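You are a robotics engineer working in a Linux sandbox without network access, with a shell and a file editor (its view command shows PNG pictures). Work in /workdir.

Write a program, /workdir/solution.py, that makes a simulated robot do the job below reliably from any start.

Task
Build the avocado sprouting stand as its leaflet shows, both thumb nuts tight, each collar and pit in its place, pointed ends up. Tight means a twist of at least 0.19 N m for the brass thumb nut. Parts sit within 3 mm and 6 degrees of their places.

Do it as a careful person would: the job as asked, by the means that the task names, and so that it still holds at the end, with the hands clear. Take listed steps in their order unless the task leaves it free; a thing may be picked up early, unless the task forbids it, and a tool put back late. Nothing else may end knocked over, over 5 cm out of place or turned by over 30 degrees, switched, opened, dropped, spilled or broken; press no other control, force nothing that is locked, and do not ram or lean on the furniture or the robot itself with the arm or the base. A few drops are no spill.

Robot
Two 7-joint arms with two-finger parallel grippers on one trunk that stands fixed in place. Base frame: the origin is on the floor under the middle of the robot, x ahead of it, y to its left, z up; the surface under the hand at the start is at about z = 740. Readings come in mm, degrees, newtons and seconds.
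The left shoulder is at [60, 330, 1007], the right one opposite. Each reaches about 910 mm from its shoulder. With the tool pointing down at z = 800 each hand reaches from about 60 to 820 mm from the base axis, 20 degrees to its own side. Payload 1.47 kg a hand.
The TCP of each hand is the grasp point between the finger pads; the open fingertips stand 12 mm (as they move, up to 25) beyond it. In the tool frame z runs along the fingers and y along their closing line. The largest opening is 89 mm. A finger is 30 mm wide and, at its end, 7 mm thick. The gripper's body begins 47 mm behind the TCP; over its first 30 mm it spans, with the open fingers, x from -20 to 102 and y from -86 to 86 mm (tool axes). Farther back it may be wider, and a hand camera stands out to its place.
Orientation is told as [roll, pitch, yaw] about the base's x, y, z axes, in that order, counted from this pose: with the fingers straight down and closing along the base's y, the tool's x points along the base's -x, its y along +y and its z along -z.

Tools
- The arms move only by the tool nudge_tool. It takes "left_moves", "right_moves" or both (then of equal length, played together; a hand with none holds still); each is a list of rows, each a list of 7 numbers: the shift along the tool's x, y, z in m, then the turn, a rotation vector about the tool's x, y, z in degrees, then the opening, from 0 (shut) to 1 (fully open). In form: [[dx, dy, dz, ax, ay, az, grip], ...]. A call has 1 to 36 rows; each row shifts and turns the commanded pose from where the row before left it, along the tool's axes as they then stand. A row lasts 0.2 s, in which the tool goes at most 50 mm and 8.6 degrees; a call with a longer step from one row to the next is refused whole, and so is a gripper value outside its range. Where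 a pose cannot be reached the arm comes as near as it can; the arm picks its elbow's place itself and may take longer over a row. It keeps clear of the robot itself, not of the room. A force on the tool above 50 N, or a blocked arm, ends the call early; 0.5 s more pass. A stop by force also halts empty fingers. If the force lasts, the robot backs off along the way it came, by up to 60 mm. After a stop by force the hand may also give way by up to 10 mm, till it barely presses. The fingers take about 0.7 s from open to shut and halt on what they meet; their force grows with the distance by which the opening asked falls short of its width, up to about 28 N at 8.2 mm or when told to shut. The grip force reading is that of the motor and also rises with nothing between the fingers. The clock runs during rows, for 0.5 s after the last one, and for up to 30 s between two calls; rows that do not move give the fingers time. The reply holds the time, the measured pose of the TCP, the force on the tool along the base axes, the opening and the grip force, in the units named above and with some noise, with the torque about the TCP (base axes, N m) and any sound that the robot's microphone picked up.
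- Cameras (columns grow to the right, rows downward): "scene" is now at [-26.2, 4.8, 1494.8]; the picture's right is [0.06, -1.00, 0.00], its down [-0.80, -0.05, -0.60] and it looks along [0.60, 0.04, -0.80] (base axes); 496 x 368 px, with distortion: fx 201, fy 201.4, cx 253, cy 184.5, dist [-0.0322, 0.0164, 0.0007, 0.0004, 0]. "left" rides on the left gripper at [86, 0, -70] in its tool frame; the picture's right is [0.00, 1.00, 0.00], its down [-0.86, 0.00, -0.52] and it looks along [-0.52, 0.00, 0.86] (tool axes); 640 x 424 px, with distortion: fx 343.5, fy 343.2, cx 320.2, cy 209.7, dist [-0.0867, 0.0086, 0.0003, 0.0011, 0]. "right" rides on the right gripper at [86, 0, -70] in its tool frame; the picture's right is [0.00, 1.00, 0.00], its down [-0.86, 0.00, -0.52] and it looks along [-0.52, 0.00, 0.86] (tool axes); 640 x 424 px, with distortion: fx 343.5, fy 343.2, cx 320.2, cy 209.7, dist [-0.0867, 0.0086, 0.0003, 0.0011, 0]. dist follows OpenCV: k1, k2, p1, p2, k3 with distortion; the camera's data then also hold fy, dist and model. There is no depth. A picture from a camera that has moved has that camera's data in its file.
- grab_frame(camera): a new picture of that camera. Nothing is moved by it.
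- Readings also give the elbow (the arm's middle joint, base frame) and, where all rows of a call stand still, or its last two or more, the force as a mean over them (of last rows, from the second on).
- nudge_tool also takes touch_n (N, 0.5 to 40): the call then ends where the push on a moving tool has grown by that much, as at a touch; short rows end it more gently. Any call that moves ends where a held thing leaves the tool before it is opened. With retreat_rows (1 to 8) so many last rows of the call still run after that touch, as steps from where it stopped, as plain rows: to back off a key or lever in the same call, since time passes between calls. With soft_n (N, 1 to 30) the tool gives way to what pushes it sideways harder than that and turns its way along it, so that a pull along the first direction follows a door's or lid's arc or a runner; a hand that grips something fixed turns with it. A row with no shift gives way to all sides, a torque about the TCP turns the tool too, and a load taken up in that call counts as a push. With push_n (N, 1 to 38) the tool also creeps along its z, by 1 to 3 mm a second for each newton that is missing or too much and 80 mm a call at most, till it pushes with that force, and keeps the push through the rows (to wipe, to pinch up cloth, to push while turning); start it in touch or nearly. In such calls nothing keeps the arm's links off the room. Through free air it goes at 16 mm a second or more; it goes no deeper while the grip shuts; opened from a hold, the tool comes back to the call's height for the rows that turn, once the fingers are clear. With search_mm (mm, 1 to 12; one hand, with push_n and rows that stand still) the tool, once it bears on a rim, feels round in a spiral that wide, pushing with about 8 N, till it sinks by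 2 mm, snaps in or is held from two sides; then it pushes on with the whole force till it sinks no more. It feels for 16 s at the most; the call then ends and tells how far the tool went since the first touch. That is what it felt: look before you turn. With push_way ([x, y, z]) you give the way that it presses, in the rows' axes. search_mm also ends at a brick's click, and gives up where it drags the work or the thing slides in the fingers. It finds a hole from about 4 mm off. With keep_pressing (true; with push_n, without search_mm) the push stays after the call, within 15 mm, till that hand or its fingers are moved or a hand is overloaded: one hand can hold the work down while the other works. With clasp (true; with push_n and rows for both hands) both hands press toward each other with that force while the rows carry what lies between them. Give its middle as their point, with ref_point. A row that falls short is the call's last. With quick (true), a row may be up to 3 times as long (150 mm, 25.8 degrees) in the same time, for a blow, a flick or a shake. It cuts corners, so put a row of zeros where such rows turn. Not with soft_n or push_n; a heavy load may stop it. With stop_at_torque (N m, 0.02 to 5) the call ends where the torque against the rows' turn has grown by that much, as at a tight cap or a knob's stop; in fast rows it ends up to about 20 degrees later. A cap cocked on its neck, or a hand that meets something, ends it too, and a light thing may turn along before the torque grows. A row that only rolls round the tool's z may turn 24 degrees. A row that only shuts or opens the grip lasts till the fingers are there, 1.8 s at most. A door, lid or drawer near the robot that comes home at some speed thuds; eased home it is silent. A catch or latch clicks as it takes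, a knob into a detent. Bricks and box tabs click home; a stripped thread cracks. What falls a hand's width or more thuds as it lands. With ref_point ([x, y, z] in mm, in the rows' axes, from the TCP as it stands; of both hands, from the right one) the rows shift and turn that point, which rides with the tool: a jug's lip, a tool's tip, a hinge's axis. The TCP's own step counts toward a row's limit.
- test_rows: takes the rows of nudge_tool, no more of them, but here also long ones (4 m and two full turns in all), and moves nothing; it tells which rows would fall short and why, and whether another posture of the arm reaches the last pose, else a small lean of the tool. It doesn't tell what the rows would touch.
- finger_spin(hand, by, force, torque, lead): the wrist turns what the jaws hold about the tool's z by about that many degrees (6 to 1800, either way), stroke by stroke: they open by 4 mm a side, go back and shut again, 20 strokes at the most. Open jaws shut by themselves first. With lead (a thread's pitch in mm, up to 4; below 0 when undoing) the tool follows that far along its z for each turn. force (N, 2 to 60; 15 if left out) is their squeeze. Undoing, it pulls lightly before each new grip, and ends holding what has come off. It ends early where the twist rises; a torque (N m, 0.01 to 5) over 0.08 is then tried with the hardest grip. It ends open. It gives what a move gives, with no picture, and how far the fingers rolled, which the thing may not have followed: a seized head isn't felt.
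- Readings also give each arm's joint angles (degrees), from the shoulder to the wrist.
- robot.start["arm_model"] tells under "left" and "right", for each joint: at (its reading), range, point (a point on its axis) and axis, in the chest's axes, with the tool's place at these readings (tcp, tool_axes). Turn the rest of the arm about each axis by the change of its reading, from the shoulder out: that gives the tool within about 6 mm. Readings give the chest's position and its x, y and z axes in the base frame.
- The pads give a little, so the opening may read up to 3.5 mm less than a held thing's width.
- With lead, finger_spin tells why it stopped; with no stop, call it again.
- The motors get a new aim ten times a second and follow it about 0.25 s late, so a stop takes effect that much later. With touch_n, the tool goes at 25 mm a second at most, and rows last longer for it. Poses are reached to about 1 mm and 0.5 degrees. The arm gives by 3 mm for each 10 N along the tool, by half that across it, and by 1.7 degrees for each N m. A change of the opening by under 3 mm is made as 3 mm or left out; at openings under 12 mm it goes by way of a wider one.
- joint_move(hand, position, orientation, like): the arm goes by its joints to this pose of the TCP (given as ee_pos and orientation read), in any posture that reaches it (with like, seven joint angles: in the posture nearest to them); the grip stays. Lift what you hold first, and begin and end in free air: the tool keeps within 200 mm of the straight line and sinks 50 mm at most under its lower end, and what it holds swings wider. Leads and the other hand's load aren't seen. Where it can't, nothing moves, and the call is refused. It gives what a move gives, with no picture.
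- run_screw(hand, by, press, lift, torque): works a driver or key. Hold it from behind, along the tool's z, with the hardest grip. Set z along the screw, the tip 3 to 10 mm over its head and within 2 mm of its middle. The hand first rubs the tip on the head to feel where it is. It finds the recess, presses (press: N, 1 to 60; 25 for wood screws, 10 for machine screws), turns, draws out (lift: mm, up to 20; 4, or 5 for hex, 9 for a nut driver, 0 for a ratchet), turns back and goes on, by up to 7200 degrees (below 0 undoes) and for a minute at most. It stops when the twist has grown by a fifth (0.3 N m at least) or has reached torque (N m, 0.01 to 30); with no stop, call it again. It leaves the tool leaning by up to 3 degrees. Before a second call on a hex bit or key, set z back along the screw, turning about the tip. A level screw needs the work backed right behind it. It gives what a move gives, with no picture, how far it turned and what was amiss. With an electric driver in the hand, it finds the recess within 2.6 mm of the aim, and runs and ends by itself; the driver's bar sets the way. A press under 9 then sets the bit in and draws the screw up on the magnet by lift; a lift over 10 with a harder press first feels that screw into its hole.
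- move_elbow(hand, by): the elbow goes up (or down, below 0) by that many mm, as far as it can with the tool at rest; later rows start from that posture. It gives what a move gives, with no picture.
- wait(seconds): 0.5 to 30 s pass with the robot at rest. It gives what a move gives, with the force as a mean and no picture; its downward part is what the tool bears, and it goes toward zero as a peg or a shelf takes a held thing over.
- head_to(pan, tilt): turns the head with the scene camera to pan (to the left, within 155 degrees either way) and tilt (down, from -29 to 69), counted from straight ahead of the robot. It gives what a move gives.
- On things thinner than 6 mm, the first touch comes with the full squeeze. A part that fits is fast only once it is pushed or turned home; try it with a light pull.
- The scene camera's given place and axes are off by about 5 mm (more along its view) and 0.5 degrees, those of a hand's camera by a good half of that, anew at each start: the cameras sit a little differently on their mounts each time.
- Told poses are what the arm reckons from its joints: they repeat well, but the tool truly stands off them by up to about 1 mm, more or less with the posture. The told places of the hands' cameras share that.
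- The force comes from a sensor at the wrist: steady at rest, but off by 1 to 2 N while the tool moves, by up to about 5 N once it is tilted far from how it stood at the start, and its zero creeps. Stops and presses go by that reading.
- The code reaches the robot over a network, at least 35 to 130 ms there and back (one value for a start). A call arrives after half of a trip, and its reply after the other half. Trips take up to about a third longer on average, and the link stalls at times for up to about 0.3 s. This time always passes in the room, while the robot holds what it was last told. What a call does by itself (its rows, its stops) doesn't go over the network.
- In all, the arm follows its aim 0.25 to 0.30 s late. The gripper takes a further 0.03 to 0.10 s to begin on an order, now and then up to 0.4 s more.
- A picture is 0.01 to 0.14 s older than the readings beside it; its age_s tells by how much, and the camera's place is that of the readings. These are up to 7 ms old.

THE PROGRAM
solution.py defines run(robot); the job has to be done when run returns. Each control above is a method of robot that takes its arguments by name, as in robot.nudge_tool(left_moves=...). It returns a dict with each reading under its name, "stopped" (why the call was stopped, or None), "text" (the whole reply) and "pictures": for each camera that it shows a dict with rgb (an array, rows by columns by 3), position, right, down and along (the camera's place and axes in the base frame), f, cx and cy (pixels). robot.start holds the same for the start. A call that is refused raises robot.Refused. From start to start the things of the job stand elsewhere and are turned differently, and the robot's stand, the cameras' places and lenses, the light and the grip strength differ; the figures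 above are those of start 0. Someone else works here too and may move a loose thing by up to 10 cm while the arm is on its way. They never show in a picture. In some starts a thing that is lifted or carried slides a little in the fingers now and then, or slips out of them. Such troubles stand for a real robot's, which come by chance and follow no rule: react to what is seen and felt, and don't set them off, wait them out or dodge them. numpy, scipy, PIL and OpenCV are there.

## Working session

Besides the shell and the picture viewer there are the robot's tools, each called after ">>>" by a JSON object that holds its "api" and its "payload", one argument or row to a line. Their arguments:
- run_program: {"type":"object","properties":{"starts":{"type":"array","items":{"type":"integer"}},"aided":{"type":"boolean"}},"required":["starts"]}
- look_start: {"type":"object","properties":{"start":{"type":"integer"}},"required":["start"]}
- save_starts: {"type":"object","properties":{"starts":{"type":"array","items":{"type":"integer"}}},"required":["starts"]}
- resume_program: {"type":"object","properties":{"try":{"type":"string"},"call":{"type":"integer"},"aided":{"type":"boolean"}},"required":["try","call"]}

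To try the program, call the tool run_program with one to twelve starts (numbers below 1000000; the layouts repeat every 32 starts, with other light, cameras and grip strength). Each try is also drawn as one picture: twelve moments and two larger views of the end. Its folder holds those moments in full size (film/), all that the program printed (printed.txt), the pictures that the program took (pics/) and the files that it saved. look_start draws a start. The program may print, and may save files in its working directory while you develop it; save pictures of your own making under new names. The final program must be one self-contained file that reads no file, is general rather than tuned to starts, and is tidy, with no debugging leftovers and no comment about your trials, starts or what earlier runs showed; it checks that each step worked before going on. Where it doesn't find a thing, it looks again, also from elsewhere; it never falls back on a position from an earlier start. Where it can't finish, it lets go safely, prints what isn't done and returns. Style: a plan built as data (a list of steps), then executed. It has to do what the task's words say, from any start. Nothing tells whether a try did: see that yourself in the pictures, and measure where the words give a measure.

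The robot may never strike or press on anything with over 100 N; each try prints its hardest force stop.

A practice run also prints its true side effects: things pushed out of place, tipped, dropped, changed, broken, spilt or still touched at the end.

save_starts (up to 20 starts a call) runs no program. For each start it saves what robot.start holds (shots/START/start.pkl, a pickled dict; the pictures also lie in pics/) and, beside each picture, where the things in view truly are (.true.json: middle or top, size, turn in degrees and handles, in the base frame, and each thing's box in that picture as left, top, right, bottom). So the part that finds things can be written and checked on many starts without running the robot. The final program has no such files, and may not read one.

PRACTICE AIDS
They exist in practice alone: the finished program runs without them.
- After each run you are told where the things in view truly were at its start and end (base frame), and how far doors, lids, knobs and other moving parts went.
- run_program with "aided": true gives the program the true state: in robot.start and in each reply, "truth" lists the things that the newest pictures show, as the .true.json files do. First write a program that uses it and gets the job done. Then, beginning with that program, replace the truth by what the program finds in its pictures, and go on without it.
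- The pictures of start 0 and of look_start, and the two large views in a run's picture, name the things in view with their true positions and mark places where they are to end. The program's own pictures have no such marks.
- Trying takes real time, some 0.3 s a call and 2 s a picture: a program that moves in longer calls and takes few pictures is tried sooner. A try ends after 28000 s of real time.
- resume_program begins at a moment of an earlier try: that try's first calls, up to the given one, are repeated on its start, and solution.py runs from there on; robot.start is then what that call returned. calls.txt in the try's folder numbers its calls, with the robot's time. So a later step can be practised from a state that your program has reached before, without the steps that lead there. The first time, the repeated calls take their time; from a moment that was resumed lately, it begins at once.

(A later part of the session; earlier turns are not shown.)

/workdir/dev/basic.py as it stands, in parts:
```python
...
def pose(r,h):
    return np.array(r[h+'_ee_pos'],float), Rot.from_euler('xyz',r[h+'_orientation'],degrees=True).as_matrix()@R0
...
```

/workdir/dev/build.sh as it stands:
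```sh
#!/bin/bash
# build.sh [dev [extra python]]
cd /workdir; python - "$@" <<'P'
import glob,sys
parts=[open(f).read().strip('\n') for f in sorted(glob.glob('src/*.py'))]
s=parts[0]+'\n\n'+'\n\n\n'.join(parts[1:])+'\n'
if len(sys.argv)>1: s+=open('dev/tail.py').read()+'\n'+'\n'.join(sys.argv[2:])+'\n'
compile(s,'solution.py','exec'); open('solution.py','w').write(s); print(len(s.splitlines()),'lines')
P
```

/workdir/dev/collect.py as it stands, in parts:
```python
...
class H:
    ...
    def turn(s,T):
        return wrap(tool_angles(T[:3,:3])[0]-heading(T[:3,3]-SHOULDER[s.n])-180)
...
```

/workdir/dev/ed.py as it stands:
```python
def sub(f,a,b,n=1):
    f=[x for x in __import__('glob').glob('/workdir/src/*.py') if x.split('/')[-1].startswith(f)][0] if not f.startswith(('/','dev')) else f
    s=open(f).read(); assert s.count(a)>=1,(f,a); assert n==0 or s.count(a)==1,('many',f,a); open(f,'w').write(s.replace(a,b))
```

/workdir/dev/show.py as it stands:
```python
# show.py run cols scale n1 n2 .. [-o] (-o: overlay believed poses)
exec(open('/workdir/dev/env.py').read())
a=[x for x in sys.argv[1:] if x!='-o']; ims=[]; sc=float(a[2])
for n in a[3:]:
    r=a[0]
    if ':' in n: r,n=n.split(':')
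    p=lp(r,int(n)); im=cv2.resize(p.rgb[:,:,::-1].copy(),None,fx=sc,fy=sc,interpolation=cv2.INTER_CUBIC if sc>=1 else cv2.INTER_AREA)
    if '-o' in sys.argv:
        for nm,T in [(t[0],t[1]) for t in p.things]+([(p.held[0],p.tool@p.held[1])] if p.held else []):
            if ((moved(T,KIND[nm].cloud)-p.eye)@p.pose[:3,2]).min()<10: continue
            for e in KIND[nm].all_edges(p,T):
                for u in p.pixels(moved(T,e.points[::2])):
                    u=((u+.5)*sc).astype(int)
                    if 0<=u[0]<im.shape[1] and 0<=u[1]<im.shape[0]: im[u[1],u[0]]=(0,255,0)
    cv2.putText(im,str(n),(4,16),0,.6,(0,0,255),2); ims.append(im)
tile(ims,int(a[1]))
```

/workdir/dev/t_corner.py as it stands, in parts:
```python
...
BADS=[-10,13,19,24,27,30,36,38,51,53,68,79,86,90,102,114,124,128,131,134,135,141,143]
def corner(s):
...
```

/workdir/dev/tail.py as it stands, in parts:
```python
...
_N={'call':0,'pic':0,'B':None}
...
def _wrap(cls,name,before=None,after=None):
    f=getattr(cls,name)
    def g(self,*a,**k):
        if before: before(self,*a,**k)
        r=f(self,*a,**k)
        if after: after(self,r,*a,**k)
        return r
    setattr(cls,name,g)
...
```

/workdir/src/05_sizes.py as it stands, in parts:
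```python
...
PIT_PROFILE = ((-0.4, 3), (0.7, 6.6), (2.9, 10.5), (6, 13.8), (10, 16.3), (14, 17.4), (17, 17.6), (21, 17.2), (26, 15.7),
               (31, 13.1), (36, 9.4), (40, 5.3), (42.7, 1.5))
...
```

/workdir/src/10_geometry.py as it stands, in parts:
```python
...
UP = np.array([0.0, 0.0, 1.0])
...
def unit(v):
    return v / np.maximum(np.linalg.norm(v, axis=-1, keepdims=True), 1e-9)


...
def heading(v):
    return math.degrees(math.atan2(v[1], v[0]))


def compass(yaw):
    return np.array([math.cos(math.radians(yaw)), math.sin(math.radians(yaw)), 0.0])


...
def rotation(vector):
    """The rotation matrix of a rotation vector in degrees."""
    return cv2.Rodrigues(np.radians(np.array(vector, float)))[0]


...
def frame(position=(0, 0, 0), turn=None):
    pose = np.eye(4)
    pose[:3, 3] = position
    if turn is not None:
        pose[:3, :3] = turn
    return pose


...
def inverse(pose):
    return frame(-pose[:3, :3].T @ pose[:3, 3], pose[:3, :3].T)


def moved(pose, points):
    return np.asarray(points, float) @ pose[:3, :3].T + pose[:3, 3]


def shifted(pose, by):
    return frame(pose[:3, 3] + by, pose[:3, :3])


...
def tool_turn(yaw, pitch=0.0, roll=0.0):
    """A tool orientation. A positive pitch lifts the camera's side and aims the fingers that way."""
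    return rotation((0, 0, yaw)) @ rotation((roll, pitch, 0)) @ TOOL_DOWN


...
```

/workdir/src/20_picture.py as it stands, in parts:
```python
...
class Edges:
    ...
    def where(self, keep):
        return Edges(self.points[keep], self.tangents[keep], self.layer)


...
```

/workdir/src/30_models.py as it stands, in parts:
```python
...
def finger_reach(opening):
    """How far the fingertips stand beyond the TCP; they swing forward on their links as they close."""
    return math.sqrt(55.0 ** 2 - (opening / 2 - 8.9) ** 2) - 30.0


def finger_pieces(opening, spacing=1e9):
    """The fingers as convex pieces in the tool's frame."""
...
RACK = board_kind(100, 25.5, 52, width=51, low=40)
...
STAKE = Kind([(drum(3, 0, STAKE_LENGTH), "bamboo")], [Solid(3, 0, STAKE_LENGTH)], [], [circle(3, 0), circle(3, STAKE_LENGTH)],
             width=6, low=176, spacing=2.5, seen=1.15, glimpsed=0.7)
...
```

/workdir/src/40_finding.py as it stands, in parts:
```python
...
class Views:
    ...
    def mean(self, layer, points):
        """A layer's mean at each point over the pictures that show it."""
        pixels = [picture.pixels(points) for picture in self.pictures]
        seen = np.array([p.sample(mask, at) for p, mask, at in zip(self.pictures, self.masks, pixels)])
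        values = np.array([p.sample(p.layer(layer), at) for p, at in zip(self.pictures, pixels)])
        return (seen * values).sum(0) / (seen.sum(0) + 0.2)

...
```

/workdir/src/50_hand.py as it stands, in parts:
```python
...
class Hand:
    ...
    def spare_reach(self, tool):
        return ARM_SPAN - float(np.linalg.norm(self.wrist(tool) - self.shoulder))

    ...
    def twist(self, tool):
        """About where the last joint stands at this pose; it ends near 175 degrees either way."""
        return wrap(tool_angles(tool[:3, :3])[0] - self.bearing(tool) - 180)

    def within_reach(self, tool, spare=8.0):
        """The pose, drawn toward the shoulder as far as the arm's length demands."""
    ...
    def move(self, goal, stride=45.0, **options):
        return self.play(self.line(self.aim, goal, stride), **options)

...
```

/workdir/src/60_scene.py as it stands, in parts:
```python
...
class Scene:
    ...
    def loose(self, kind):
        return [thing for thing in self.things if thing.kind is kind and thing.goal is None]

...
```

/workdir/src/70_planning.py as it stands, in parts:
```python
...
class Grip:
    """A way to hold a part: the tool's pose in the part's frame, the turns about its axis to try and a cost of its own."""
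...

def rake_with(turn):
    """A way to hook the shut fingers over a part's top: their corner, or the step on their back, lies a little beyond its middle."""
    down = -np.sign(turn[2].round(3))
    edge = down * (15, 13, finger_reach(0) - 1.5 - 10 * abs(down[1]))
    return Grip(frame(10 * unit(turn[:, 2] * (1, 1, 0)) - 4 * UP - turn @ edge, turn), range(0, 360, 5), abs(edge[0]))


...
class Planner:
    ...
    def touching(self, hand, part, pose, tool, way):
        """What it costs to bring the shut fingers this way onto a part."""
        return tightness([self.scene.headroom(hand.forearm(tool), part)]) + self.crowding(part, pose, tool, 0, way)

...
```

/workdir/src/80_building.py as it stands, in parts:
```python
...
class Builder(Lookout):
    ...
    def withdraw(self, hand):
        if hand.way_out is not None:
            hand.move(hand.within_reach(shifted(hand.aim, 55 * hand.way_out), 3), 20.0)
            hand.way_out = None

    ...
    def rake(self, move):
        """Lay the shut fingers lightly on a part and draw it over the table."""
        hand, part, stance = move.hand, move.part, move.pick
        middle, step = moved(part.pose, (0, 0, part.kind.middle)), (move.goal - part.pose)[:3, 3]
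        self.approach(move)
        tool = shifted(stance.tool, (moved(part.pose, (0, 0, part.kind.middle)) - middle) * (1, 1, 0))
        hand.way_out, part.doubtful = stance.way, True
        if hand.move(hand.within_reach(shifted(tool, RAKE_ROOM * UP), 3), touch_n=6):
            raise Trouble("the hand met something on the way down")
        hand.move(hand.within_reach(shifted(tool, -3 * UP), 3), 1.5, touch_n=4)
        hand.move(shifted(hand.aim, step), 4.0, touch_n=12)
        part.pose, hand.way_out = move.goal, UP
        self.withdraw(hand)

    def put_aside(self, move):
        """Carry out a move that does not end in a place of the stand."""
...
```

```bash
cd /workdir && cat > dev/t_hook.py <<'E'
import sys; sys.argv,Z=sys.argv[:1],sys.argv[1:]
exec(open('/workdir/dev/t_corner.py').read())
def egg_gap(points,pose):
    q=moved(inverse(pose),points); z,r=np.array(PIT_PROFILE).T
    zz=np.linspace(z[0],z[-1],90); rr=np.interp(zz,z,r); rho=np.hypot(q[:,0],q[:,1])
    d=np.hypot(q[:,2,None]-zz,rho[:,None]-rr); k=d.argmin(1)
    inside=(rho<np.interp(q[:,2],z,r,0,0))
    return np.where(inside,-1,1)*d.min(1)
def three(s):
    S,p,PL=corner(s)
    for t in S.loose(RACK)+S.loose(STAKE): S.things.remove(t)
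    h=PL.hands[1]; mid=moved(p.pose,(0,0,17)); res=[]
    F=np.vstack([x for i,x in enumerate(finger_pieces(0,2)) if i%5<2])
    for az in range(-20,61,10):
      for sl in (35,45,55,65,70):
        for roll in (-120,-90,-60,-30,0,30,60,90,120):
            R=tool_turn(180+az,0)@rotation((0,sl,0))@rotation((0,0,roll))
            if R[:2,2]@compass(az)[:2]<0: R=tool_turn(180+az,0)@rotation((0,-sl,0))@rotation((0,0,roll))
            z=(F@R.T)[:,2]; c=F[z<z.min()+.05].mean(0)
            for beyond in (4,7,10,13):
                T=frame(mid+17.5*UP+beyond*compass(az)-R@c,R)
                if h.spare_reach(T)<0 or abs(h.twist(T))>130: break
                T=shifted(T,4*UP)
                for _ in range(6):
                    P=moved(T,F); P=P[np.linalg.norm(P-mid,axis=1)<34]; g=egg_gap(P,p.pose); T=shifted(T,-g.min()*UP)
                n=unit(P[g.argmin()]-mid); hook=np.degrees(np.arcsin(n@compass(az)))
                sp=h.spare_reach(shifted(T,8*UP))
                c2=min(PL.touching(h,p,p.pose,T,w) for w in (UP,-T[:3,2]))
                if c2<1e9 and sp>2: res.append((round(hook),round(c2),round(sp),az,sl,roll,beyond,round(h.twist(T))))
    print(s,mid[:2].round(),round(heading(p.pose[:3,2])),'hook,cost,spare,az,slant,roll,beyond,twist')
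    for lo in (10,20,30):
        print(' ',lo,sorted([r for r in res if r[0]>=lo],key=lambda r:r[1]+60/r[2])[:4],flush=True)
three.__module__='__main__'
import multiprocessing as mp
with mp.Pool(2) as P: P.map(three,[int(z) for z in Z] or BADS,1)
E
time python dev/t_hook.py -10 24 27 30
```

```text
24 [ 951. -167.] 43 hook,cost,spare,az,slant,roll,beyond,twist
  10 []
  20 []
  30 []
-10 [ 923. -191.] 48 hook,cost,spare,az,slant,roll,beyond,twist
  10 [(13, 0, 8, 30, 55, 90, 4, -63), (13, 4, 14, 30, 65, 120, 4, -93), (23, 3, 11, 30, 65, 120, 7, -93), (13, 2, 8, 30, 55, -90, 4, 117)]
  20 [(23, 3, 11, 30, 65, 120, 7, -93), (23, 1, 5, 30, 55, 90, 7, -63), (23, 9, 7, 30, 55, 120, 7, -94), (23, 7, 5, 30, 55, -90, 7, 117)]
  30 [(34, 6, 4, 30, 55, 120, 10, -94)]
27 [ 904. -251.] 31 hook,cost,spare,az,slant,roll,beyond,twist
  10 [(13, 3, 24, 40, 65, 120, 4, -74), (13, 5, 20, 40, 55, 120, 4, -76), (13, 6, 24, 40, 65, -60, 4, 106), (13, 0, 6, 50, 65, -60, 4, 118)]
  20 [(23, 8, 22, 40, 65, 120, 7, -75), (23, 11, 18, 40, 55, 120, 7, -76), (23, 0, 4, 50, 65, -60, 7, 118), (23, 0, 4, 50, 65, 120, 7, -62)]
  30 [(33, 8, 6, 40, 65, 90, 10, -45), (31, 7, 4, 40, 70, 120, 13, -75), (34, 24, 15, 40, 55, 120, 10, -76), (31, 27, 13, 30, 70, 90, 13, -57)]
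30 [ 845. -254.] -114 hook,cost,spare,az,slant,roll,beyond,twist
  10 []
  20 []
  30 []
real	0m13.987s
user	0m19.604s
sys	0m1.356s
```

```bash
cd /workdir && python - <<'E'
exec(open('dev/ed.py').read())
sub('70','''def rake_with(turn):
    """A way to hook the shut fingers over a part's top: their corner, or the step on their back, lies a little beyond its middle."""
    down = -np.sign(turn[2].round(3))
    edge = down * (15, 13, finger_reach(0) - 1.5 - 10 * abs(down[1]))
    return Grip(frame(10 * unit(turn[:, 2] * (1, 1, 0)) - 4 * UP - turn @ edge, turn), range(0, 360, 5), abs(edge[0]))
''','''def rake_with(turn):
    """A way to lay the shut fingers on a part's top: with their tip's lower edge a little beyond its middle."""
    edge = -np.sign(turn[2].round(3)) * (15, 7, finger_reach(0) - 1.5)
    return Grip(frame(11 * unit(turn[:, 2] * (1, 1, 0)) - 4 * UP - turn @ edge, turn), range(0, 360, 5), abs(edge[0]))
''')
sub('80','''        hand.move(hand.within_reach(shifted(tool, -3 * UP), 3), 1.5, touch_n=4)
        hand.move(shifted(hand.aim, step), 4.0, touch_n=12)
        part.pose, hand.way_out = move.goal, UP
        self.withdraw(hand)
''','''        hand.move(hand.within_reach(shifted(tool, -3 * UP), 3), 1.5, touch_n=4)
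        hand.move(shifted(hand.aim, -2.5 * UP))
        hand.move(shifted(hand.aim, step), 4.0, touch_n=14)
        part.pose, hand.way_out = move.goal, UP
        self.withdraw(hand)
''')
E
python dev/resume.py 042_start298 p109 13
```

```text
2752 lines
try 042_start298 call [361] step 13
```

```bash
cd /workdir && cat > dev/x_rake.py <<'E'
_l0=_load
def _load(b,blob): _l0(b,blob); b.scene.slid[RACK]=np.array([0,100.,0])
_N['rk']=0
def _cap(s,m):
    _N['rk']+=1
    if _N['rk']>4: raise SystemError('cap')
_wrap(Builder,'rake',before=_cap)
E
python dev/resume.py 042_start298 p109 99 @dev/x_rake.py
```

```text
2759 lines
try 042_start298 call [361] step 13
```

>>> {"api": "resume_program", "payload": {
  "try": "042_start298",
  "call": 361
}}

```text
start 298: the program ran to its end; ended at 1738 s after 291 calls; force stops 0; side effects: none; picture: runs/043_start298/film.png
truly, at the start (base frame, mm): sprouting stand base middle [646.0, 40.0, 751.0], turned -90.0 degrees; stand post middle [455.0, 294.0, 791.0], turned -95.0 degrees; stand post middle [450.0, 238.0, 791.0], turned -95.0 degrees; vase rail middle [431.0, -124.0, 762.0], turned -179.0 degrees; glass vase middle [738.0, 81.0, 790.0], turned -119.0 degrees; white pit collar middle [530.0, -267.0, 749.0], turned 147.0 degrees; bare avocado pit middle [732.0, -213.0, 809.0], turned -88.0 degrees; glass vase middle [440.0, 72.0, 790.0], turned -29.0 degrees; teal pit collar middle [867.0, -312.0, 749.0], turned 82.0 degrees; sprouted avocado pit middle [734.0, -273.0, 807.0], turned -88.0 degrees; glass vase middle [627.0, 274.0, 790.0], turned 154.0 degrees; yellow pit collar middle [405.0, -114.0, 749.0], turned 41.0 degrees; leafy avocado pit middle [938.0, -174.0, 761.0], turned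 -53.0 degrees; bamboo stake middle [736.0, -309.0, 852.0], turned -88.0 degrees; brass thumb nut middle [704.0, 366.0, 748.0], turned -102.0 degrees; brass thumb nut middle [349.0, 380.0, 748.0], turned -51.0 degrees
truly, at the end (base frame, mm): sprouting stand base middle [645.0, 40.0, 751.0], turned -90.0 degrees; stand post middle [646.0, -90.0, 793.0], turned -93.0 degrees; stand post middle [645.0, 170.0, 793.0], turned -2.0 degrees; vase rail middle [646.0, 39.0, 824.0], turned -90.0 degrees; glass vase middle [646.0, -38.0, 806.0], turned -163.0 degrees; white pit collar middle [645.0, 118.0, 857.0], turned 159.0 degrees; bare avocado pit middle [645.0, 118.0, 874.0], turned -158.0 degrees; glass vase middle [646.0, 118.0, 806.0], turned -59.0 degrees; teal pit collar middle [646.0, 40.0, 857.0], turned 82.0 degrees; sprouted avocado pit middle [646.0, 40.0, 871.0], turned -25.0 degrees; glass vase middle [646.0, 39.0, 806.0], turned 108.0 degrees; yellow pit collar middle [646.0, -37.0, 857.0], turned 57.0 degrees; leafy avocado pit middle [647.0, -36.0, 893.0], turned 114.0 degrees; bamboo stake middle [667.0, 0.0, 846.0], turned -88.0 degrees; brass thumb nut middle [646.0, -90.0, 837.0], turned 137.0 degrees; brass thumb nut middle [645.0, 170.0, 837.0], turned -95.0 degrees
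Trouble with the leafy pit: the part does not sit right.
Trouble with the leafy pit: the stand is not where it was.
Trouble with putting back what was slid aside: the part is not where it was seen.
The stand is built.
```

```bash
cd /workdir; grep -v "    hold\|    meas\|    study" runs/043_start298/log.txt | grep -n "MOVE\|TROUBLE\|EXAMINED\|touch_n': 14\|touch_n': 4} p.[89]\|STEP\|SITS\|PUT BACK\|STOCK\|n1  p.[89][0-9][0-9].* w0.0" | cut -c1-220
```

```text
1:STEP 13 the leafy pit t1053.4 cpu 1
5:EXAMINED STAKE True  [ 400.3 -139.5  743. ] [ 0.  1. -0.] 
6:  MOVE leafy [ 911.  -204.4  757. ] right final=False to [ 852.1 -238.4  757. ] cost 76 [115.   0. -65.] c38 [115.   0. -65.] c38
11:  #12 t1102 r nudge_ n17 {'touch_n': 14} p[ 856.9 -227.   789.7] a[115.2   0.4 -65. ] F[ 0.5 -0.2  1.1] w0.0  q[-26  80  51  78  -8 -18  37]
20:EXAMINED leafy True  [ 896.1 -235.8  758.1] [ 0.5  0.9 -0. ] 
21:  MOVE leafy [ 896.1 -235.8  758.1] right final=False to [ 796.1 -235.8  758.1] cost 25 [120.   0. -45.] c13 [120.   0. -45.] c13
26:  #29 t1181 r nudge_ n25 {'touch_n': 14} p[ 803.  -221.5  793.7] a[119.8  -0.  -45.2] F[ 0.7 -0.1  1. ] w0.0  q[10 51 -1 82 79 16 -3]
38:EXAMINED leafy True  [ 874.8 -229.   757.8] [ 0.2  1.  -0. ] 
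39:  MOVE leafy [ 874.8 -229.   757.8] right final=False to [ 497.  -240.   757.5] cost 151 [ 97.  -0. -29.] c35 [-165.  -10.    0.] c1
57:EXAMINED leafy True  [ 497.5 -239.5  758.4] [-1. -0. -0.] 
58:  MOVE leafy [ 497.5 -239.5  758.4] right final=True to [645.9 -39.4 852.5] cost 65 [-179.   31.    0.] c8 [ 80. -60.   0.] c52
75:SITS leafy False 2 [ 1.7 -2.6  0.5] tilt 12.5 [-3.8 11.8] 
76:TROUBLE the part does not sit right
82:EXAMINED leafy True  [647.7 -40.9 854.9] [-0.1  0.2  1. ] 
83:  MOVE leafy [647.7 -40.9 854.9] right final=True to [645.8 -38.7 852.5] cost 70 [110. -37.   0.] c22 [105. -50.   0.] c42
90:TROUBLE the stand is not where it was
117:EXAMINED leafy True  [651.  -55.4 871.2] [-0.3  1.   0.1] 
118:  MOVE leafy [651.  -55.4 871.2] right final=False to [ 423.  -240.   757.5] cost 89 [-73.  -7.   1.] c10 [180. -10.   0.] c1
134:EXAMINED leafy True  [ 425.6 -243.   759.3] [ 1.   0.  -0.1] 
135:  MOVE leafy [ 425.6 -243.   759.3] right final=True to [645.8 -38.7 852.5] cost 62 [-180.  -34.   -0.] c12 [-120.   60.   -0.] c50
156:SITS leafy True 2 [0.7 0.9 0.1] tilt 3.5 [3.3 1.1] 
157:STEP 14 the stake t1489.3 cpu 101
158:  MOVE STAKE [ 400.3 -139.5  743. ] right final=True to [664.8   0.5 746. ] cost 55 [-90. -30.  -0.] c24 [171.  60.  -0.] c31
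173:SITS STAKE True 1 [ 0.1  1.  -0. ] tilt 0.0 [0. 0.] 
174:PUT BACK [  0. 100.   0.] [0. 0. 0.]
178:TROUBLE the part is not where it was seen
179:  MOVE NUT [645.6 169.9 829. ] left final=True to [645.4 169.3 829. ] cost 7 [90. -0.  0.] c3 [90. -0.  0.] c3
185:  MOVE NUT [645.3 -90.7 829. ] right final=True to [645.7 -90.9 829. ] cost 11 [-180.   -0.  -30.] c5 [-180.   -0.  -30.] c5
194:SITS bare False 2 [4.1 0.7 1. ] tilt 15.4 [-15.2  -0.1] 
195:TROUBLE the part does not sit right
196:STEP 11 the bare pit t1582.8 cpu 107
204:EXAMINED bare True  [649.5 117.1 853.7] [-0.3  0.   1. ] 
205:  MOVE bare [649.5 117.1 853.7] left final=True to [645.4 117.3 852.5] cost 33 [-180.   25.    1.] c20 [120.  10.   0.] c14
220:SITS bare True 2 [0.2 1.  0.5] tilt 3.4 [-2.  -2.7] 
223:SITS sprouted False 2 [5.7 4.2 1.9] tilt 20.8 [-17.  -11.2] 
224:TROUBLE the part does not sit right
225:STEP 12 the sprouted pit t1648.8 cpu 113
229:EXAMINED sprouted True  [651.   42.6 854.1] [-0.3 -0.2  0.9] 
230:  MOVE sprouted [651.   42.6 854.1] left final=True to [645.4  39.2 852.5] cost 102 [-167.   59.   -5.] c61 [135.  40.   0.] c21
248:SITS sprouted True 2 [0.9 0.8 0.6] tilt 0.6 [-0.3 -0.5] 
251:SITS bare True 2 [0.1 1.1 0.7] tilt 2.8 [-1.6 -2.3] 
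254:SITS leafy True 2 [-0.7  1.3  0.7] tilt 3.3 [3.2 0.9] 
```

View /workdir/runs/043_start298/film.png

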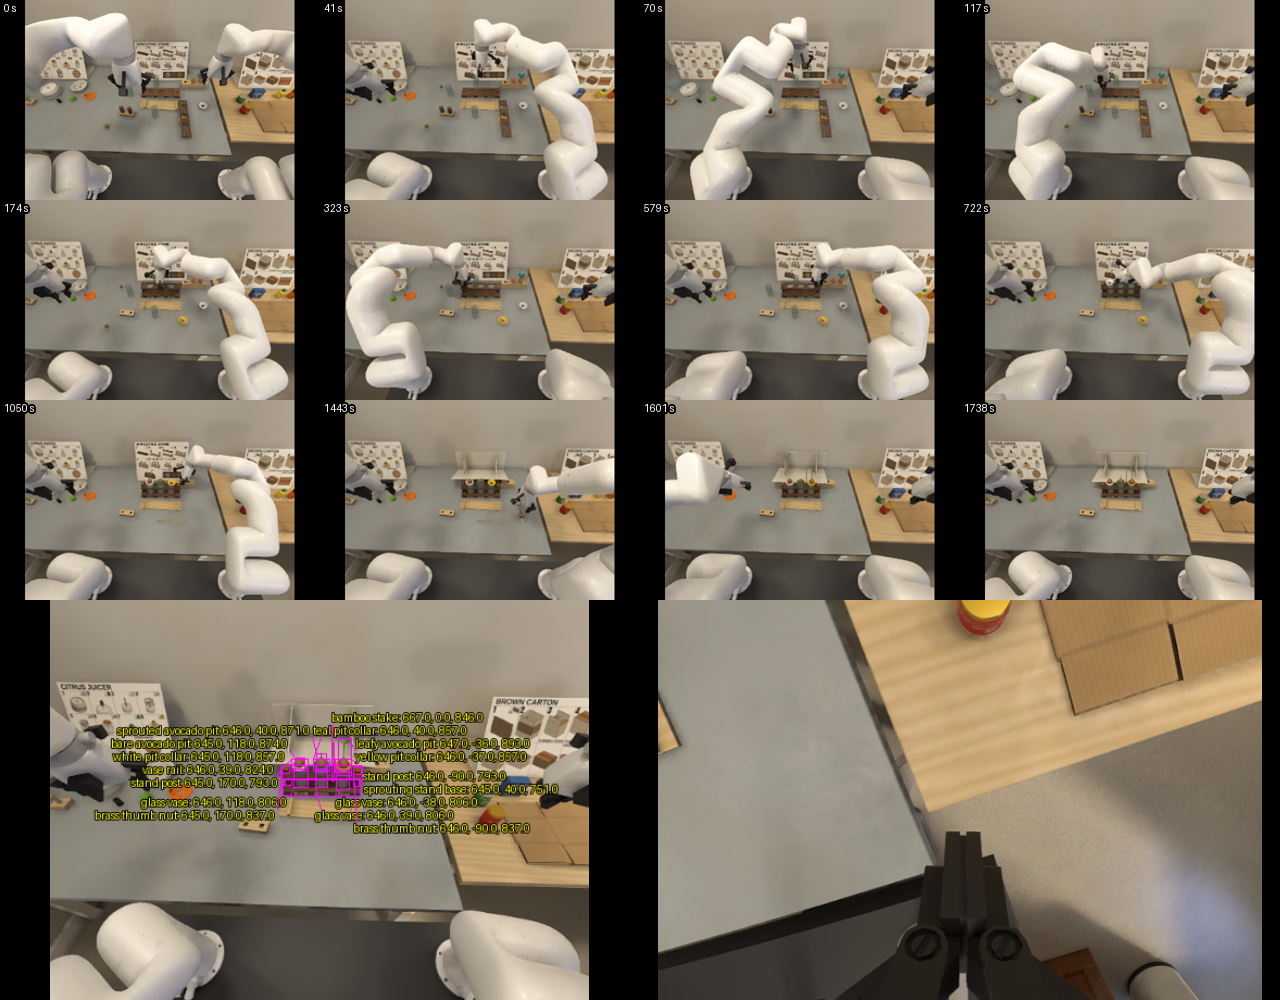

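```bash
cd /workdir; grep -v "    hold\|    meas" runs/043_start298/log.txt | awk '!/study/ || !s[$3]++' | sed -n 1,110p | cut -c1-200
```

```text
STEP 13 the leafy pit t1053.4 cpu 1
  #1 t1057 r nudge_ n15  p[400.3 -39.6 805.4] a[-39.7   0.2  -0. ] F[0.5 0.2 0.1] w88.8  q[  0  15  40 133 -16  37 -88]
  #3 t1061 r nudge_ n15  p[401.3 -40.1 805.8] a[-139.8   -0.2   -0.1] F[ 0.3 -0.5  0.2] w88.8  q[ 14  12  26 133  -9  36   7]
  #5 t1065 r nudge_ n15  p[400.6 -39.3 806.3] a[120.4  -0.    0.2] F[ 0.2 -0.2  0.2] w88.8  q[ 27  12  13 133  -4  36 103]
    study STAKE p[1, 2, 3] ag0.00 at[666.7  10.7 762. ] d[0. 0. 0.] r[0. 0. 0.]
EXAMINED STAKE True  [ 400.3 -139.5  743. ] [ 0.  1. -0.] 
  MOVE leafy [ 911.  -204.4  757. ] right final=False to [ 852.1 -238.4  757. ] cost 76 [115.   0. -65.] c38 [115.   0. -65.] c38
  #7 t1092 r nudge_ n18  p[ 871.  -216.4  810.9] a[115.   -0.3 -65. ] F[ 1.1 -0.2  1.1] w0.0  q[-22  78  49  74  -6 -15  40]
    study leafy p[4] ag1.91 at[ 911.8 -204.1  755.8] d[ 0.9  0.2 -1.3] r[ 0.3 -0.3  0.6]
  #9 t1095 r nudge_ n2 {'touch_n': 6} p[ 916.4 -193.8  800.9] a[115.   -0.3 -64.9] F[ 0.9 -0.3  1.1] w0.0  
  #10 t1097 r nudge_ n12 {'touch_n': 4} p[ 916.8 -194.2  792.7] a[115.   -0.3 -65. ] F[ 0.6 -0.2  2. ] w0.0 STOP row 10: touch q[-10  90  50  46  -6  -4  38]
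  #11 t1098 r nudge_ n1  p[ 917.1 -194.6  792.5] a[115.   -0.1 -65.1] F[ 0.6 -0.5  3.9] w0.0  
  #12 t1102 r nudge_ n17 {'touch_n': 14} p[ 856.9 -227.   789.7] a[115.2   0.4 -65. ] F[ 0.5 -0.2  1.1] w0.0  q[-26  80  51  78  -8 -18  37]
  #13 t1103 r nudge_ n3  p[ 857.1 -227.9  844.2] a[115.2   0.4 -65. ] F[ 0.8 -0.4  0.9] w0.0  
  #14 t1109 r nudge_ n20  p[ 411.3 -327.8 1045.6] a[179.9  31.1   0.1] F[ 0.3 -0.3  0.6] w88.8  q[-146   56  153  154  -37   52   29]
  #15 t1114 r joint_ n0  p[ 412.5 -330.3 1046.7] a[-179.7   30.8    0.1] F[ 0.2 -0.2  0.7] w88.8  
  #16 t1119 r nudge_ n20  p[ 746.1 -225.5  841.4] a[88.6 -0.3 -0.1] F[ 0.  -0.1 -0.1] w88.8  q[ -3  57  23  55 -20  71 108]
  #18 t1123 r nudge_ n15  p[ 747.  -225.2  842.1] a[-171.2    0.3    0.2] F[ 0.1 -0.1  0. ] w88.8  q[ -9  60  38  54 -34  74  13]
  #20 t1126 r nudge_ n14  p[ 412.3 -329.6 1046.5] a[179.9  31.5  -0.1] F[ 0.2 -0.3  0.5] w88.8  q[-30 -55  24 154  33  50 -26]
  #21 t1128 r joint_ n0  p[ 412.6 -329.8 1047. ] a[-179.9   30.7    0.1] F[ 0.3 -0.2  0.6] w88.8  
  #22 t1133 r nudge_ n22  p[ 746.8 -224.8  842.5] a[-71.3   0.1   0.1] F[-0.2 -0.2  0.1] w88.8  q[  16   56  -15   55   13   71 -105]
    study leafy p[5, 6, 7] ag0.21 at[ 851.  -238.3  757. ] d[-1.1  0.1 -0. ] r[ 0.  -0.  -0.3]
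EXAMINED leafy True  [ 896.1 -235.8  758.1] [ 0.5  0.9 -0. ] 
  MOVE leafy [ 896.1 -235.8  758.1] right final=False to [ 796.1 -235.8  758.1] cost 25 [120.   0. -45.] c13 [120.   0. -45.] c13
  #24 t1169 r nudge_ n28  p[ 905.2 -222.   848.6] a[119.8   0.1 -45.3] F[ 0.6 -0.2  0.7] w0.0  q[ 12  72 -19  42  60  34  32]
    study leafy p[8] ag1.80 at[ 895.  -235.4  757.6] d[-1.   0.4 -0.5] r[ 1.3 -0.7  0.1]
  #26 t1172 r nudge_ n1 {'touch_n': 6} p[ 903.4 -220.2  807.2] a[119.9  -0.  -45.3] F[ 0.7 -0.1  1.1] w0.0  
  #27 t1175 r nudge_ n12 {'touch_n': 4} p[ 904.2 -221.1  795.3] a[119.9  -0.  -45.2] F[0.7 0.  1.4] w0.0 STOP row 12: touch q[ 11  78 -16  38  60  31  30]
  #28 t1176 r nudge_ n1  p[ 904.1 -221.4  795.2] a[119.9   0.1 -45.4] F[ 1.  -0.2  4.8] w0.0  
  #29 t1181 r nudge_ n25 {'touch_n': 14} p[ 803.  -221.5  793.7] a[119.8  -0.  -45.2] F[ 0.7 -0.1  1. ] w0.0  q[10 51 -1 82 79 16 -3]
  #30 t1183 r nudge_ n3  p[ 803.4 -220.5  848.9] a[119.8  -0.  -45.1] F[0.9 0.  0.9] w0.0  
  #31 t1187 r nudge_ n18  p[ 412.8 -330.5 1047.1] a[-179.7   31.1    0.3] F[ 0.7 -0.7  1. ] w88.8  q[ 19 -52 -16 155 -22  46  16]
  #32 t1188 r joint_ n0  p[ 412.1 -330.2 1046.5] a[-179.7   30.9    0.2] F[ 0.3 -0.1  0.9] w88.8  
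  #33 t1192 r nudge_ n18  p[ 747.6 -209.7  836.9] a[89.8 -0.4 -0. ] F[ 0.4 -0.2 -0.4] w88.8  q[ -1  58  22  53 -20  72 108]
  #35 t1196 r nudge_ n15  p[ 747.5 -210.1  837.2] a[-170.3    0.1   -0.2] F[ 0.4 -0.1  0.1] w88.8  q[ -7  61  37  52 -33  75  12]
  #37 t1200 r nudge_ n14  p[ 412.1 -329.8 1045.6] a[180.   31.1   0.1] F[ 0.4 -0.4  0.8] w88.8  q[-28 -54  23 154  31  49 -24]
  #38 t1201 r joint_ n0  p[ 412.  -329.9 1046.7] a[179.9  30.9   0.2] F[ 0.1 -0.3  0.7] w88.8  
  #39 t1206 r nudge_ n22  p[ 746.8 -208.   836.4] a[-70.    0.1   0.1] F[ 0.  -0.2 -0.2] w88.8  q[  17   57  -14   54   12   71 -105]
    study leafy p[9, 10, 11] ag0.15 at[ 796.3 -235.5  758.1] d[0.2 0.3 0. ] r[ 0.  -0.   0.3]
  #41 t1210 r nudge_ n3  p[ 743.9 -208.3  838.7] a[-70.    0.1   0.2] F[0.  0.  0.2] w88.8  
  #43 t1214 r nudge_ n15  p[ 743.8 -208.5  839.1] a[-169.9    0.1   -0. ] F[0.4 0.  0.4] w88.8  q[ 24  58 -29  55  26  72 -10]
  #45 t1217 r nudge_ n15  p[ 743.8 -208.6  838.2] a[89.8  0.   0. ] F[0.2 0.  0.1] w88.8  q[ 30  62 -43  54  39  76  86]
    study leafy p[12, 13, 14] ag1.68 at[ 874.8 -229.   757.8] d[-0.2  0.3  0.4] r[-0.   0.   0.2]
EXAMINED leafy True  [ 874.8 -229.   757.8] [ 0.2  1.  -0. ] 
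  MOVE leafy [ 874.8 -229.   757.8] right final=False to [ 497.  -240.   757.5] cost 151 [ 97.  -0. -29.] c35 [-165.  -10.    0.] c1
  #47 t1229 r nudge_ n18  p[ 412.  -330.2 1045.4] a[-179.9   31.2    0.2] F[ 0.  -0.1  0.4] w46.8  q[ 56 -68 -38 151 -55  67  42]
  #48 t1231 r joint_ n0  p[ 412.9 -329.9 1046.4] a[-179.7   31.     0.1] F[ 0.3 -0.3  0.9] w46.8  
  #49 t1236 r nudge_ n18  p[ 870.4 -226.9  831.2] a[ 96.9  -0.4 -28.7] F[ 0.3 -0.2  0.6] w46.8  q[ 5 65  5 49 -6 37 93]
    study leafy p[15] ag1.90 at[ 873.8 -229.9  759.4] d[-0.9 -0.9  1.6] r[-0.5  0.1 -1.2]
  #51 t1237 r nudge_ n1  p[ 868.6 -227.4  817.2] a[ 95.6   0.3 -28.1] F[ 0.3 -0.4  0. ] w46.8  
  #52 t1240 r nudge_ n1 {'touch_n': 6} p[ 869.5 -226.2  777.7] a[ 96.1   0.3 -28.5] F[0.5 0.1 0.5] w46.8  
    study leafy p[16] ag1.69 at[ 874.6 -228.7  757.6] d[ 0.8  1.2 -1.8] r[ 0.3 -0.   0.7]
  #54 t1242 r nudge_ n2  p[ 869.2 -227.3  777.2] a[ 95.9   0.3 -28.4] F[ 0.3 -0.1  1. ] w34.8  
  #56 t1243 r nudge_ n1  p[ 868.5 -227.1  786.1] a[ 95.9   0.3 -28.3] F[ 0.6  0.  -0.3] w34.8  
  #57 t1250 r nudge_ n28  p[ 497.3 -234.8  797.2] a[-165.9   -9.1    0.8] F[0.2 0.1 0.1] w34.8  q[-14  19  27 124 -13  49   8]
    home [ 497.7 -235.3  766.3]
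  #59 t1252 r nudge_ n2  p[ 497.5 -234.5  789.7] a[-165.4  -12.1    0.1] F[0.2 0.2 0.1] w34.8  
  #60 t1254 r nudge_ n15 {'touch_n': 3} p[ 498.1 -234.8  776.8] a[-165.4  -12.1    0.1] F[ 0.3  0.2 -0.1] w34.8 STOP row 9: touch q[-12  24  26 121 -14  50   8]
LOWER leafy True pecks 0 [ 0.4  0.5 10.5] tilt 0.1
  #61 t1255 r nudge_ n2  p[ 498.1 -234.8  776.8] a[-165.4  -12.1    0.1] F[ 0.2  0.3 -0.2] w56.4  
  #62 t1256 r nudge_ n3  p[ 497.8 -235.1  831.9] a[-165.4  -12.     0.1] F[ 0.   0.  -0.1] w56.8  
  #63 t1260 r nudge_ n15  p[ 451.9 -239.6  839.7] a[-67.    0.1   0.1] F[0.3 0.4 0.3] w88.4  q[ -20   -1   33  141    1   39 -101]
  #65 t1264 r nudge_ n15  p[ 452.1 -240.   839.8] a[-167.2   -0.1    0. ] F[0.3 0.1 0.1] w88.8  q[-19  -1  32 141   1  40   0]
  #67 t1268 r nudge_ n15  p[ 452.1 -239.7  839.9] a[92.8 -0.2  0.1] F[0.1 0.2 0.2] w88.8  q[-18  -1  31 141   1  40  99]
    study leafy p[19, 20, 21] ag1.75 at[ 497.5 -239.5  758.4] d[ 0.1 -0.   0.9] r[ 0.  -1.1  0.8]
EXAMINED leafy True  [ 497.5 -239.5  758.4] [-1. -0. -0.] 
  MOVE leafy [ 497.5 -239.5  758.4] right final=True to [645.9 -39.4 852.5] cost 65 [-179.   31.    0.] c8 [ 80. -60.   0.] c52
  #69 t1274 r nudge_ n13  p[ 459.2 -240.6  824.8] a[-179.3   31.1   -0.1] F[ 0.3 -0.2  0.7] w56.8  q[ -49   -1   52  150 -105    0  107]
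    study leafy p[22] ag1.75 at[ 497.5 -239.4  759.1] d[-0.   0.1  0.7] r[ 0.   0.4 -0.2]
  #71 t1275 r nudge_ n1  p[ 460.1 -239.6  810.1] a[-179.3   31.1   -0.1] F[ 0.3 -0.3  0.4] w56.8  
  #72 t1278 r nudge_ n1 {'touch_n': 6} p[ 459.6 -239.4  769.5] a[-179.2   30.6   -0. ] F[ 0.5 -0.3  0.6] w56.8  
    study leafy p[23] ag1.67 at[ 497.5 -239.4  758.4] d[-0.   0.1 -0.7] r[-0.   0.8  0.2]
  #74 t1279 r nudge_ n2  p[ 459.7 -239.5  769.6] a[-179.2   30.6   -0. ] F[ 0.3 -0.1  0.9] w34.8  
  #76 t1280 r nudge_ n1  p[ 459.4 -240.   779.4] a[-179.3   30.6   -0. ] F[ 0.3 -0.2  0.1] w34.8  
  #77 t1286 r nudge_ n25  p[644.1 -50.1 951.9] a[ 80.1 -59.2   0.2] F[1.6 0.7 0.2] w34.8  q[  4  26   9 102  71  53  65]
  #79 t1288 r nudge_ n1  p[645.2 -50.3 952.2] a[ 80.7 -59.1   0.2] F[0.6 0.3 0.7] w34.8  
  #80 t1291 r nudge_ n15 {'touch_n': 4} p[644.7 -49.2 896.7] a[ 80.2 -59.4  -0.2] F[1.3 0.7 2.7] w34.8  q[  4  31  10 102  75  51  58]
  #81 t1292 r nudge_ n3  p[645.4 -49.2 895.3] a[ 80.8 -59.6  -0.3] F[1.1 0.3 7.2] w34.8  
POISE True [0.84, 0.42, 5.15] lean [-0.4 -0.2] seat [646.5 -38.6 852.5] nominal [0.6 0.8]
  #82 t1295 r nudge_ n2  p[645.1 -49.  896.5] a[ 81.  -59.6  -0.4] F[1.3 0.4 0.6] w57.6  
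  #83 t1296 r nudge_ n3  p[635.8 -96.1 917.5] a[ 80.6 -59.5   0.2] F[1.3 0.4 0.6] w57.6  
  #84 t1301 r nudge_ n22  p[ 412.2 -329.8 1045.2] a[-180.    30.9    0.2] F[0.7 0.1 0.6] w88.4  q[  8 -50  -7 156 -10  44   8]
  #85 t1302 r joint_ n0  p[ 412.4 -329.8 1046.7] a[179.9  30.9   0.1] F[0.4 0.  0.7] w88.4  
  #86 t1306 r nudge_ n15  p[ 646.4  -37.  1010.5] a[ 96.7 -20.   -0.1] F[0.  0.3 0.3] w88.4  q[  3  36  27  68   4  74 107]
  #88 t1312 r nudge_ n30  p[ 646.6  -37.8 1010.7] a[-43.4 -20.1   0.3] F[-0.3 -0.4  0.5] w88.4  q[  4  42  50  65 -51  86 -86]
    study leafy p[26, 27] ag1.83 at[647.4 -41.3 853. ] d[ 1.3 -3.5  0.5] r[-11.9  -3.9   0. ]
SITS leafy False 2 [ 1.7 -2.6  0.5] tilt 12.5 [-3.8 11.8] 
TROUBLE the part does not sit right
  #90 t1318 r nudge_ n21  p[ 411.4 -330.8 1046.6] a[179.8  31.   -0.2] F[ 0.3 -0.3  0.7] w88.4  q[-45 -61  33 152  46  59 -36]
  #91 t1320 r joint_ n0  p[ 412.1 -329.5 1046.2] a[179.8  30.9   0.2] F[ 0.2 -0.3  0.6] w88.4  
  #92 t1324 r nudge_ n19  p[ 630.3  -38.1 1038. ] a[-52.7   0.1   0.3] F[ 0.  -0.1  0.2] w88.4  q[  30   38   -6   52    4   90 -102]
  #94 t1328 r nudge_ n15  p[ 630.1  -38.1 1036.6] a[-152.8   -0.     0.1] F[0.1 0.1 0. ] w88.4  q[ 38  40 -22  52  14  91  -6]
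  #96 t1332 r nudge_ n15  p[ 630.4  -38.2 1037.4] a[106.9  -0.2  -0. ] F[0.2 0.2 0.2] w88.4  q[ 44  42 -35  51  22  93  91]
    study leafy p[28, 29, 30] ag1.62 at[647.6 -40.8 853.9] d[0.2 0.5 0.9] r[-0.1 -0.   0. ]
EXAMINED leafy True  [647.7 -40.9 854.9] [-0.1  0.2  1. ] 
  MOVE leafy [647.7 -40.9 854.9] right final=True to [645.8 -38.7 852.5] cost 70 [110. -37.   0.] c22 [105. -50.   0.] c42
  #98 t1337 r nudge_ n9  p[658.5 -70.4 939.7] a[110.3 -37.1   0.3] F[0.8 0.9 0.6] w57.6  q[ 24  45 -23  64  52  88  66]
    study leafy p[31] ag1.93 at[648.  -41.5 853.4] d[ 0.3 -0.6 -1.6] r[-0.4 -0.2  0. ]
  #100 t1338 r nudge_ n1  p[655.8 -61.7 927.6] a[110.2 -37.    0.3] F[0.9 0.2 0.4] w57.6  
  #101 t1340 r nudge_ n1 {'touch_n': 6} p[647.7 -39.3 895.9] a[110.2 -37.    0.3] F[1.1 0.5 0.1] w57.6  
    study leafy p[32] ag1.73 at[647.9 -41.  853.7] d[ 0.2 -0.1 -1.2] r[-0.2 -0.2  0. ]
  #103 t1342 r nudge_ n2  p[648.3 -39.8 900.8] a[110.1 -36.8   0.3] F[0.6 0.2 5.1] w34.1  
  #105 t1344 r nudge_ n5  p[642.8 -26.7 952.4] a[110.1 -36.7   0.7] F[ 0.7  0.5 -0.2] w34.1  
  #106 t1346 r nudge_ n4  p[648.4 -48.3 960.3] a[104.9 -49.9   0.1] F[ 1.2  0.7 -0.2] w34.1  
TROUBLE the stand is not where it was
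  #108 t1347 r nudge_ n1  p[648.1 -49.3 969.5] a[104.8 -49.9   0.2] F[ 1.2  0.5 -0.3] w34.1  
  #109 t1348 r nudge_ n5  p[648.  -37.7 959.2] a[109.6 -32.4   0.5] F[ 0.7  0.5 -0.1] w34.1  
    home [647.7 -37.8 891. ]
  #111 t1350 r nudge_ n2  p[647.7 -37.  962.9] a[109.9 -29.3   0.8] F[ 0.8  0.3 -0.4] w34.1  
  #112 t1352 r nudge_ n36 {'touch_n': 3} p[648.  -38.  948.1] a[109.9 -29.4   0.9] F[ 0.8  0.3 -0.3] w33.5 STOP row 10: touch q[ 31  43 -25  64  46  84  73]
```

```bash
cd /workdir && python dev/show.py 043_start298 4 0.6 4 5 7 8 9 11 12 14 15 16 17 18 24 26 27 28 >/dev/null 2>&1; grep -i "thud\|sound\|hear" runs/043_start298/log.txt | head
```

```text
(no output)
```

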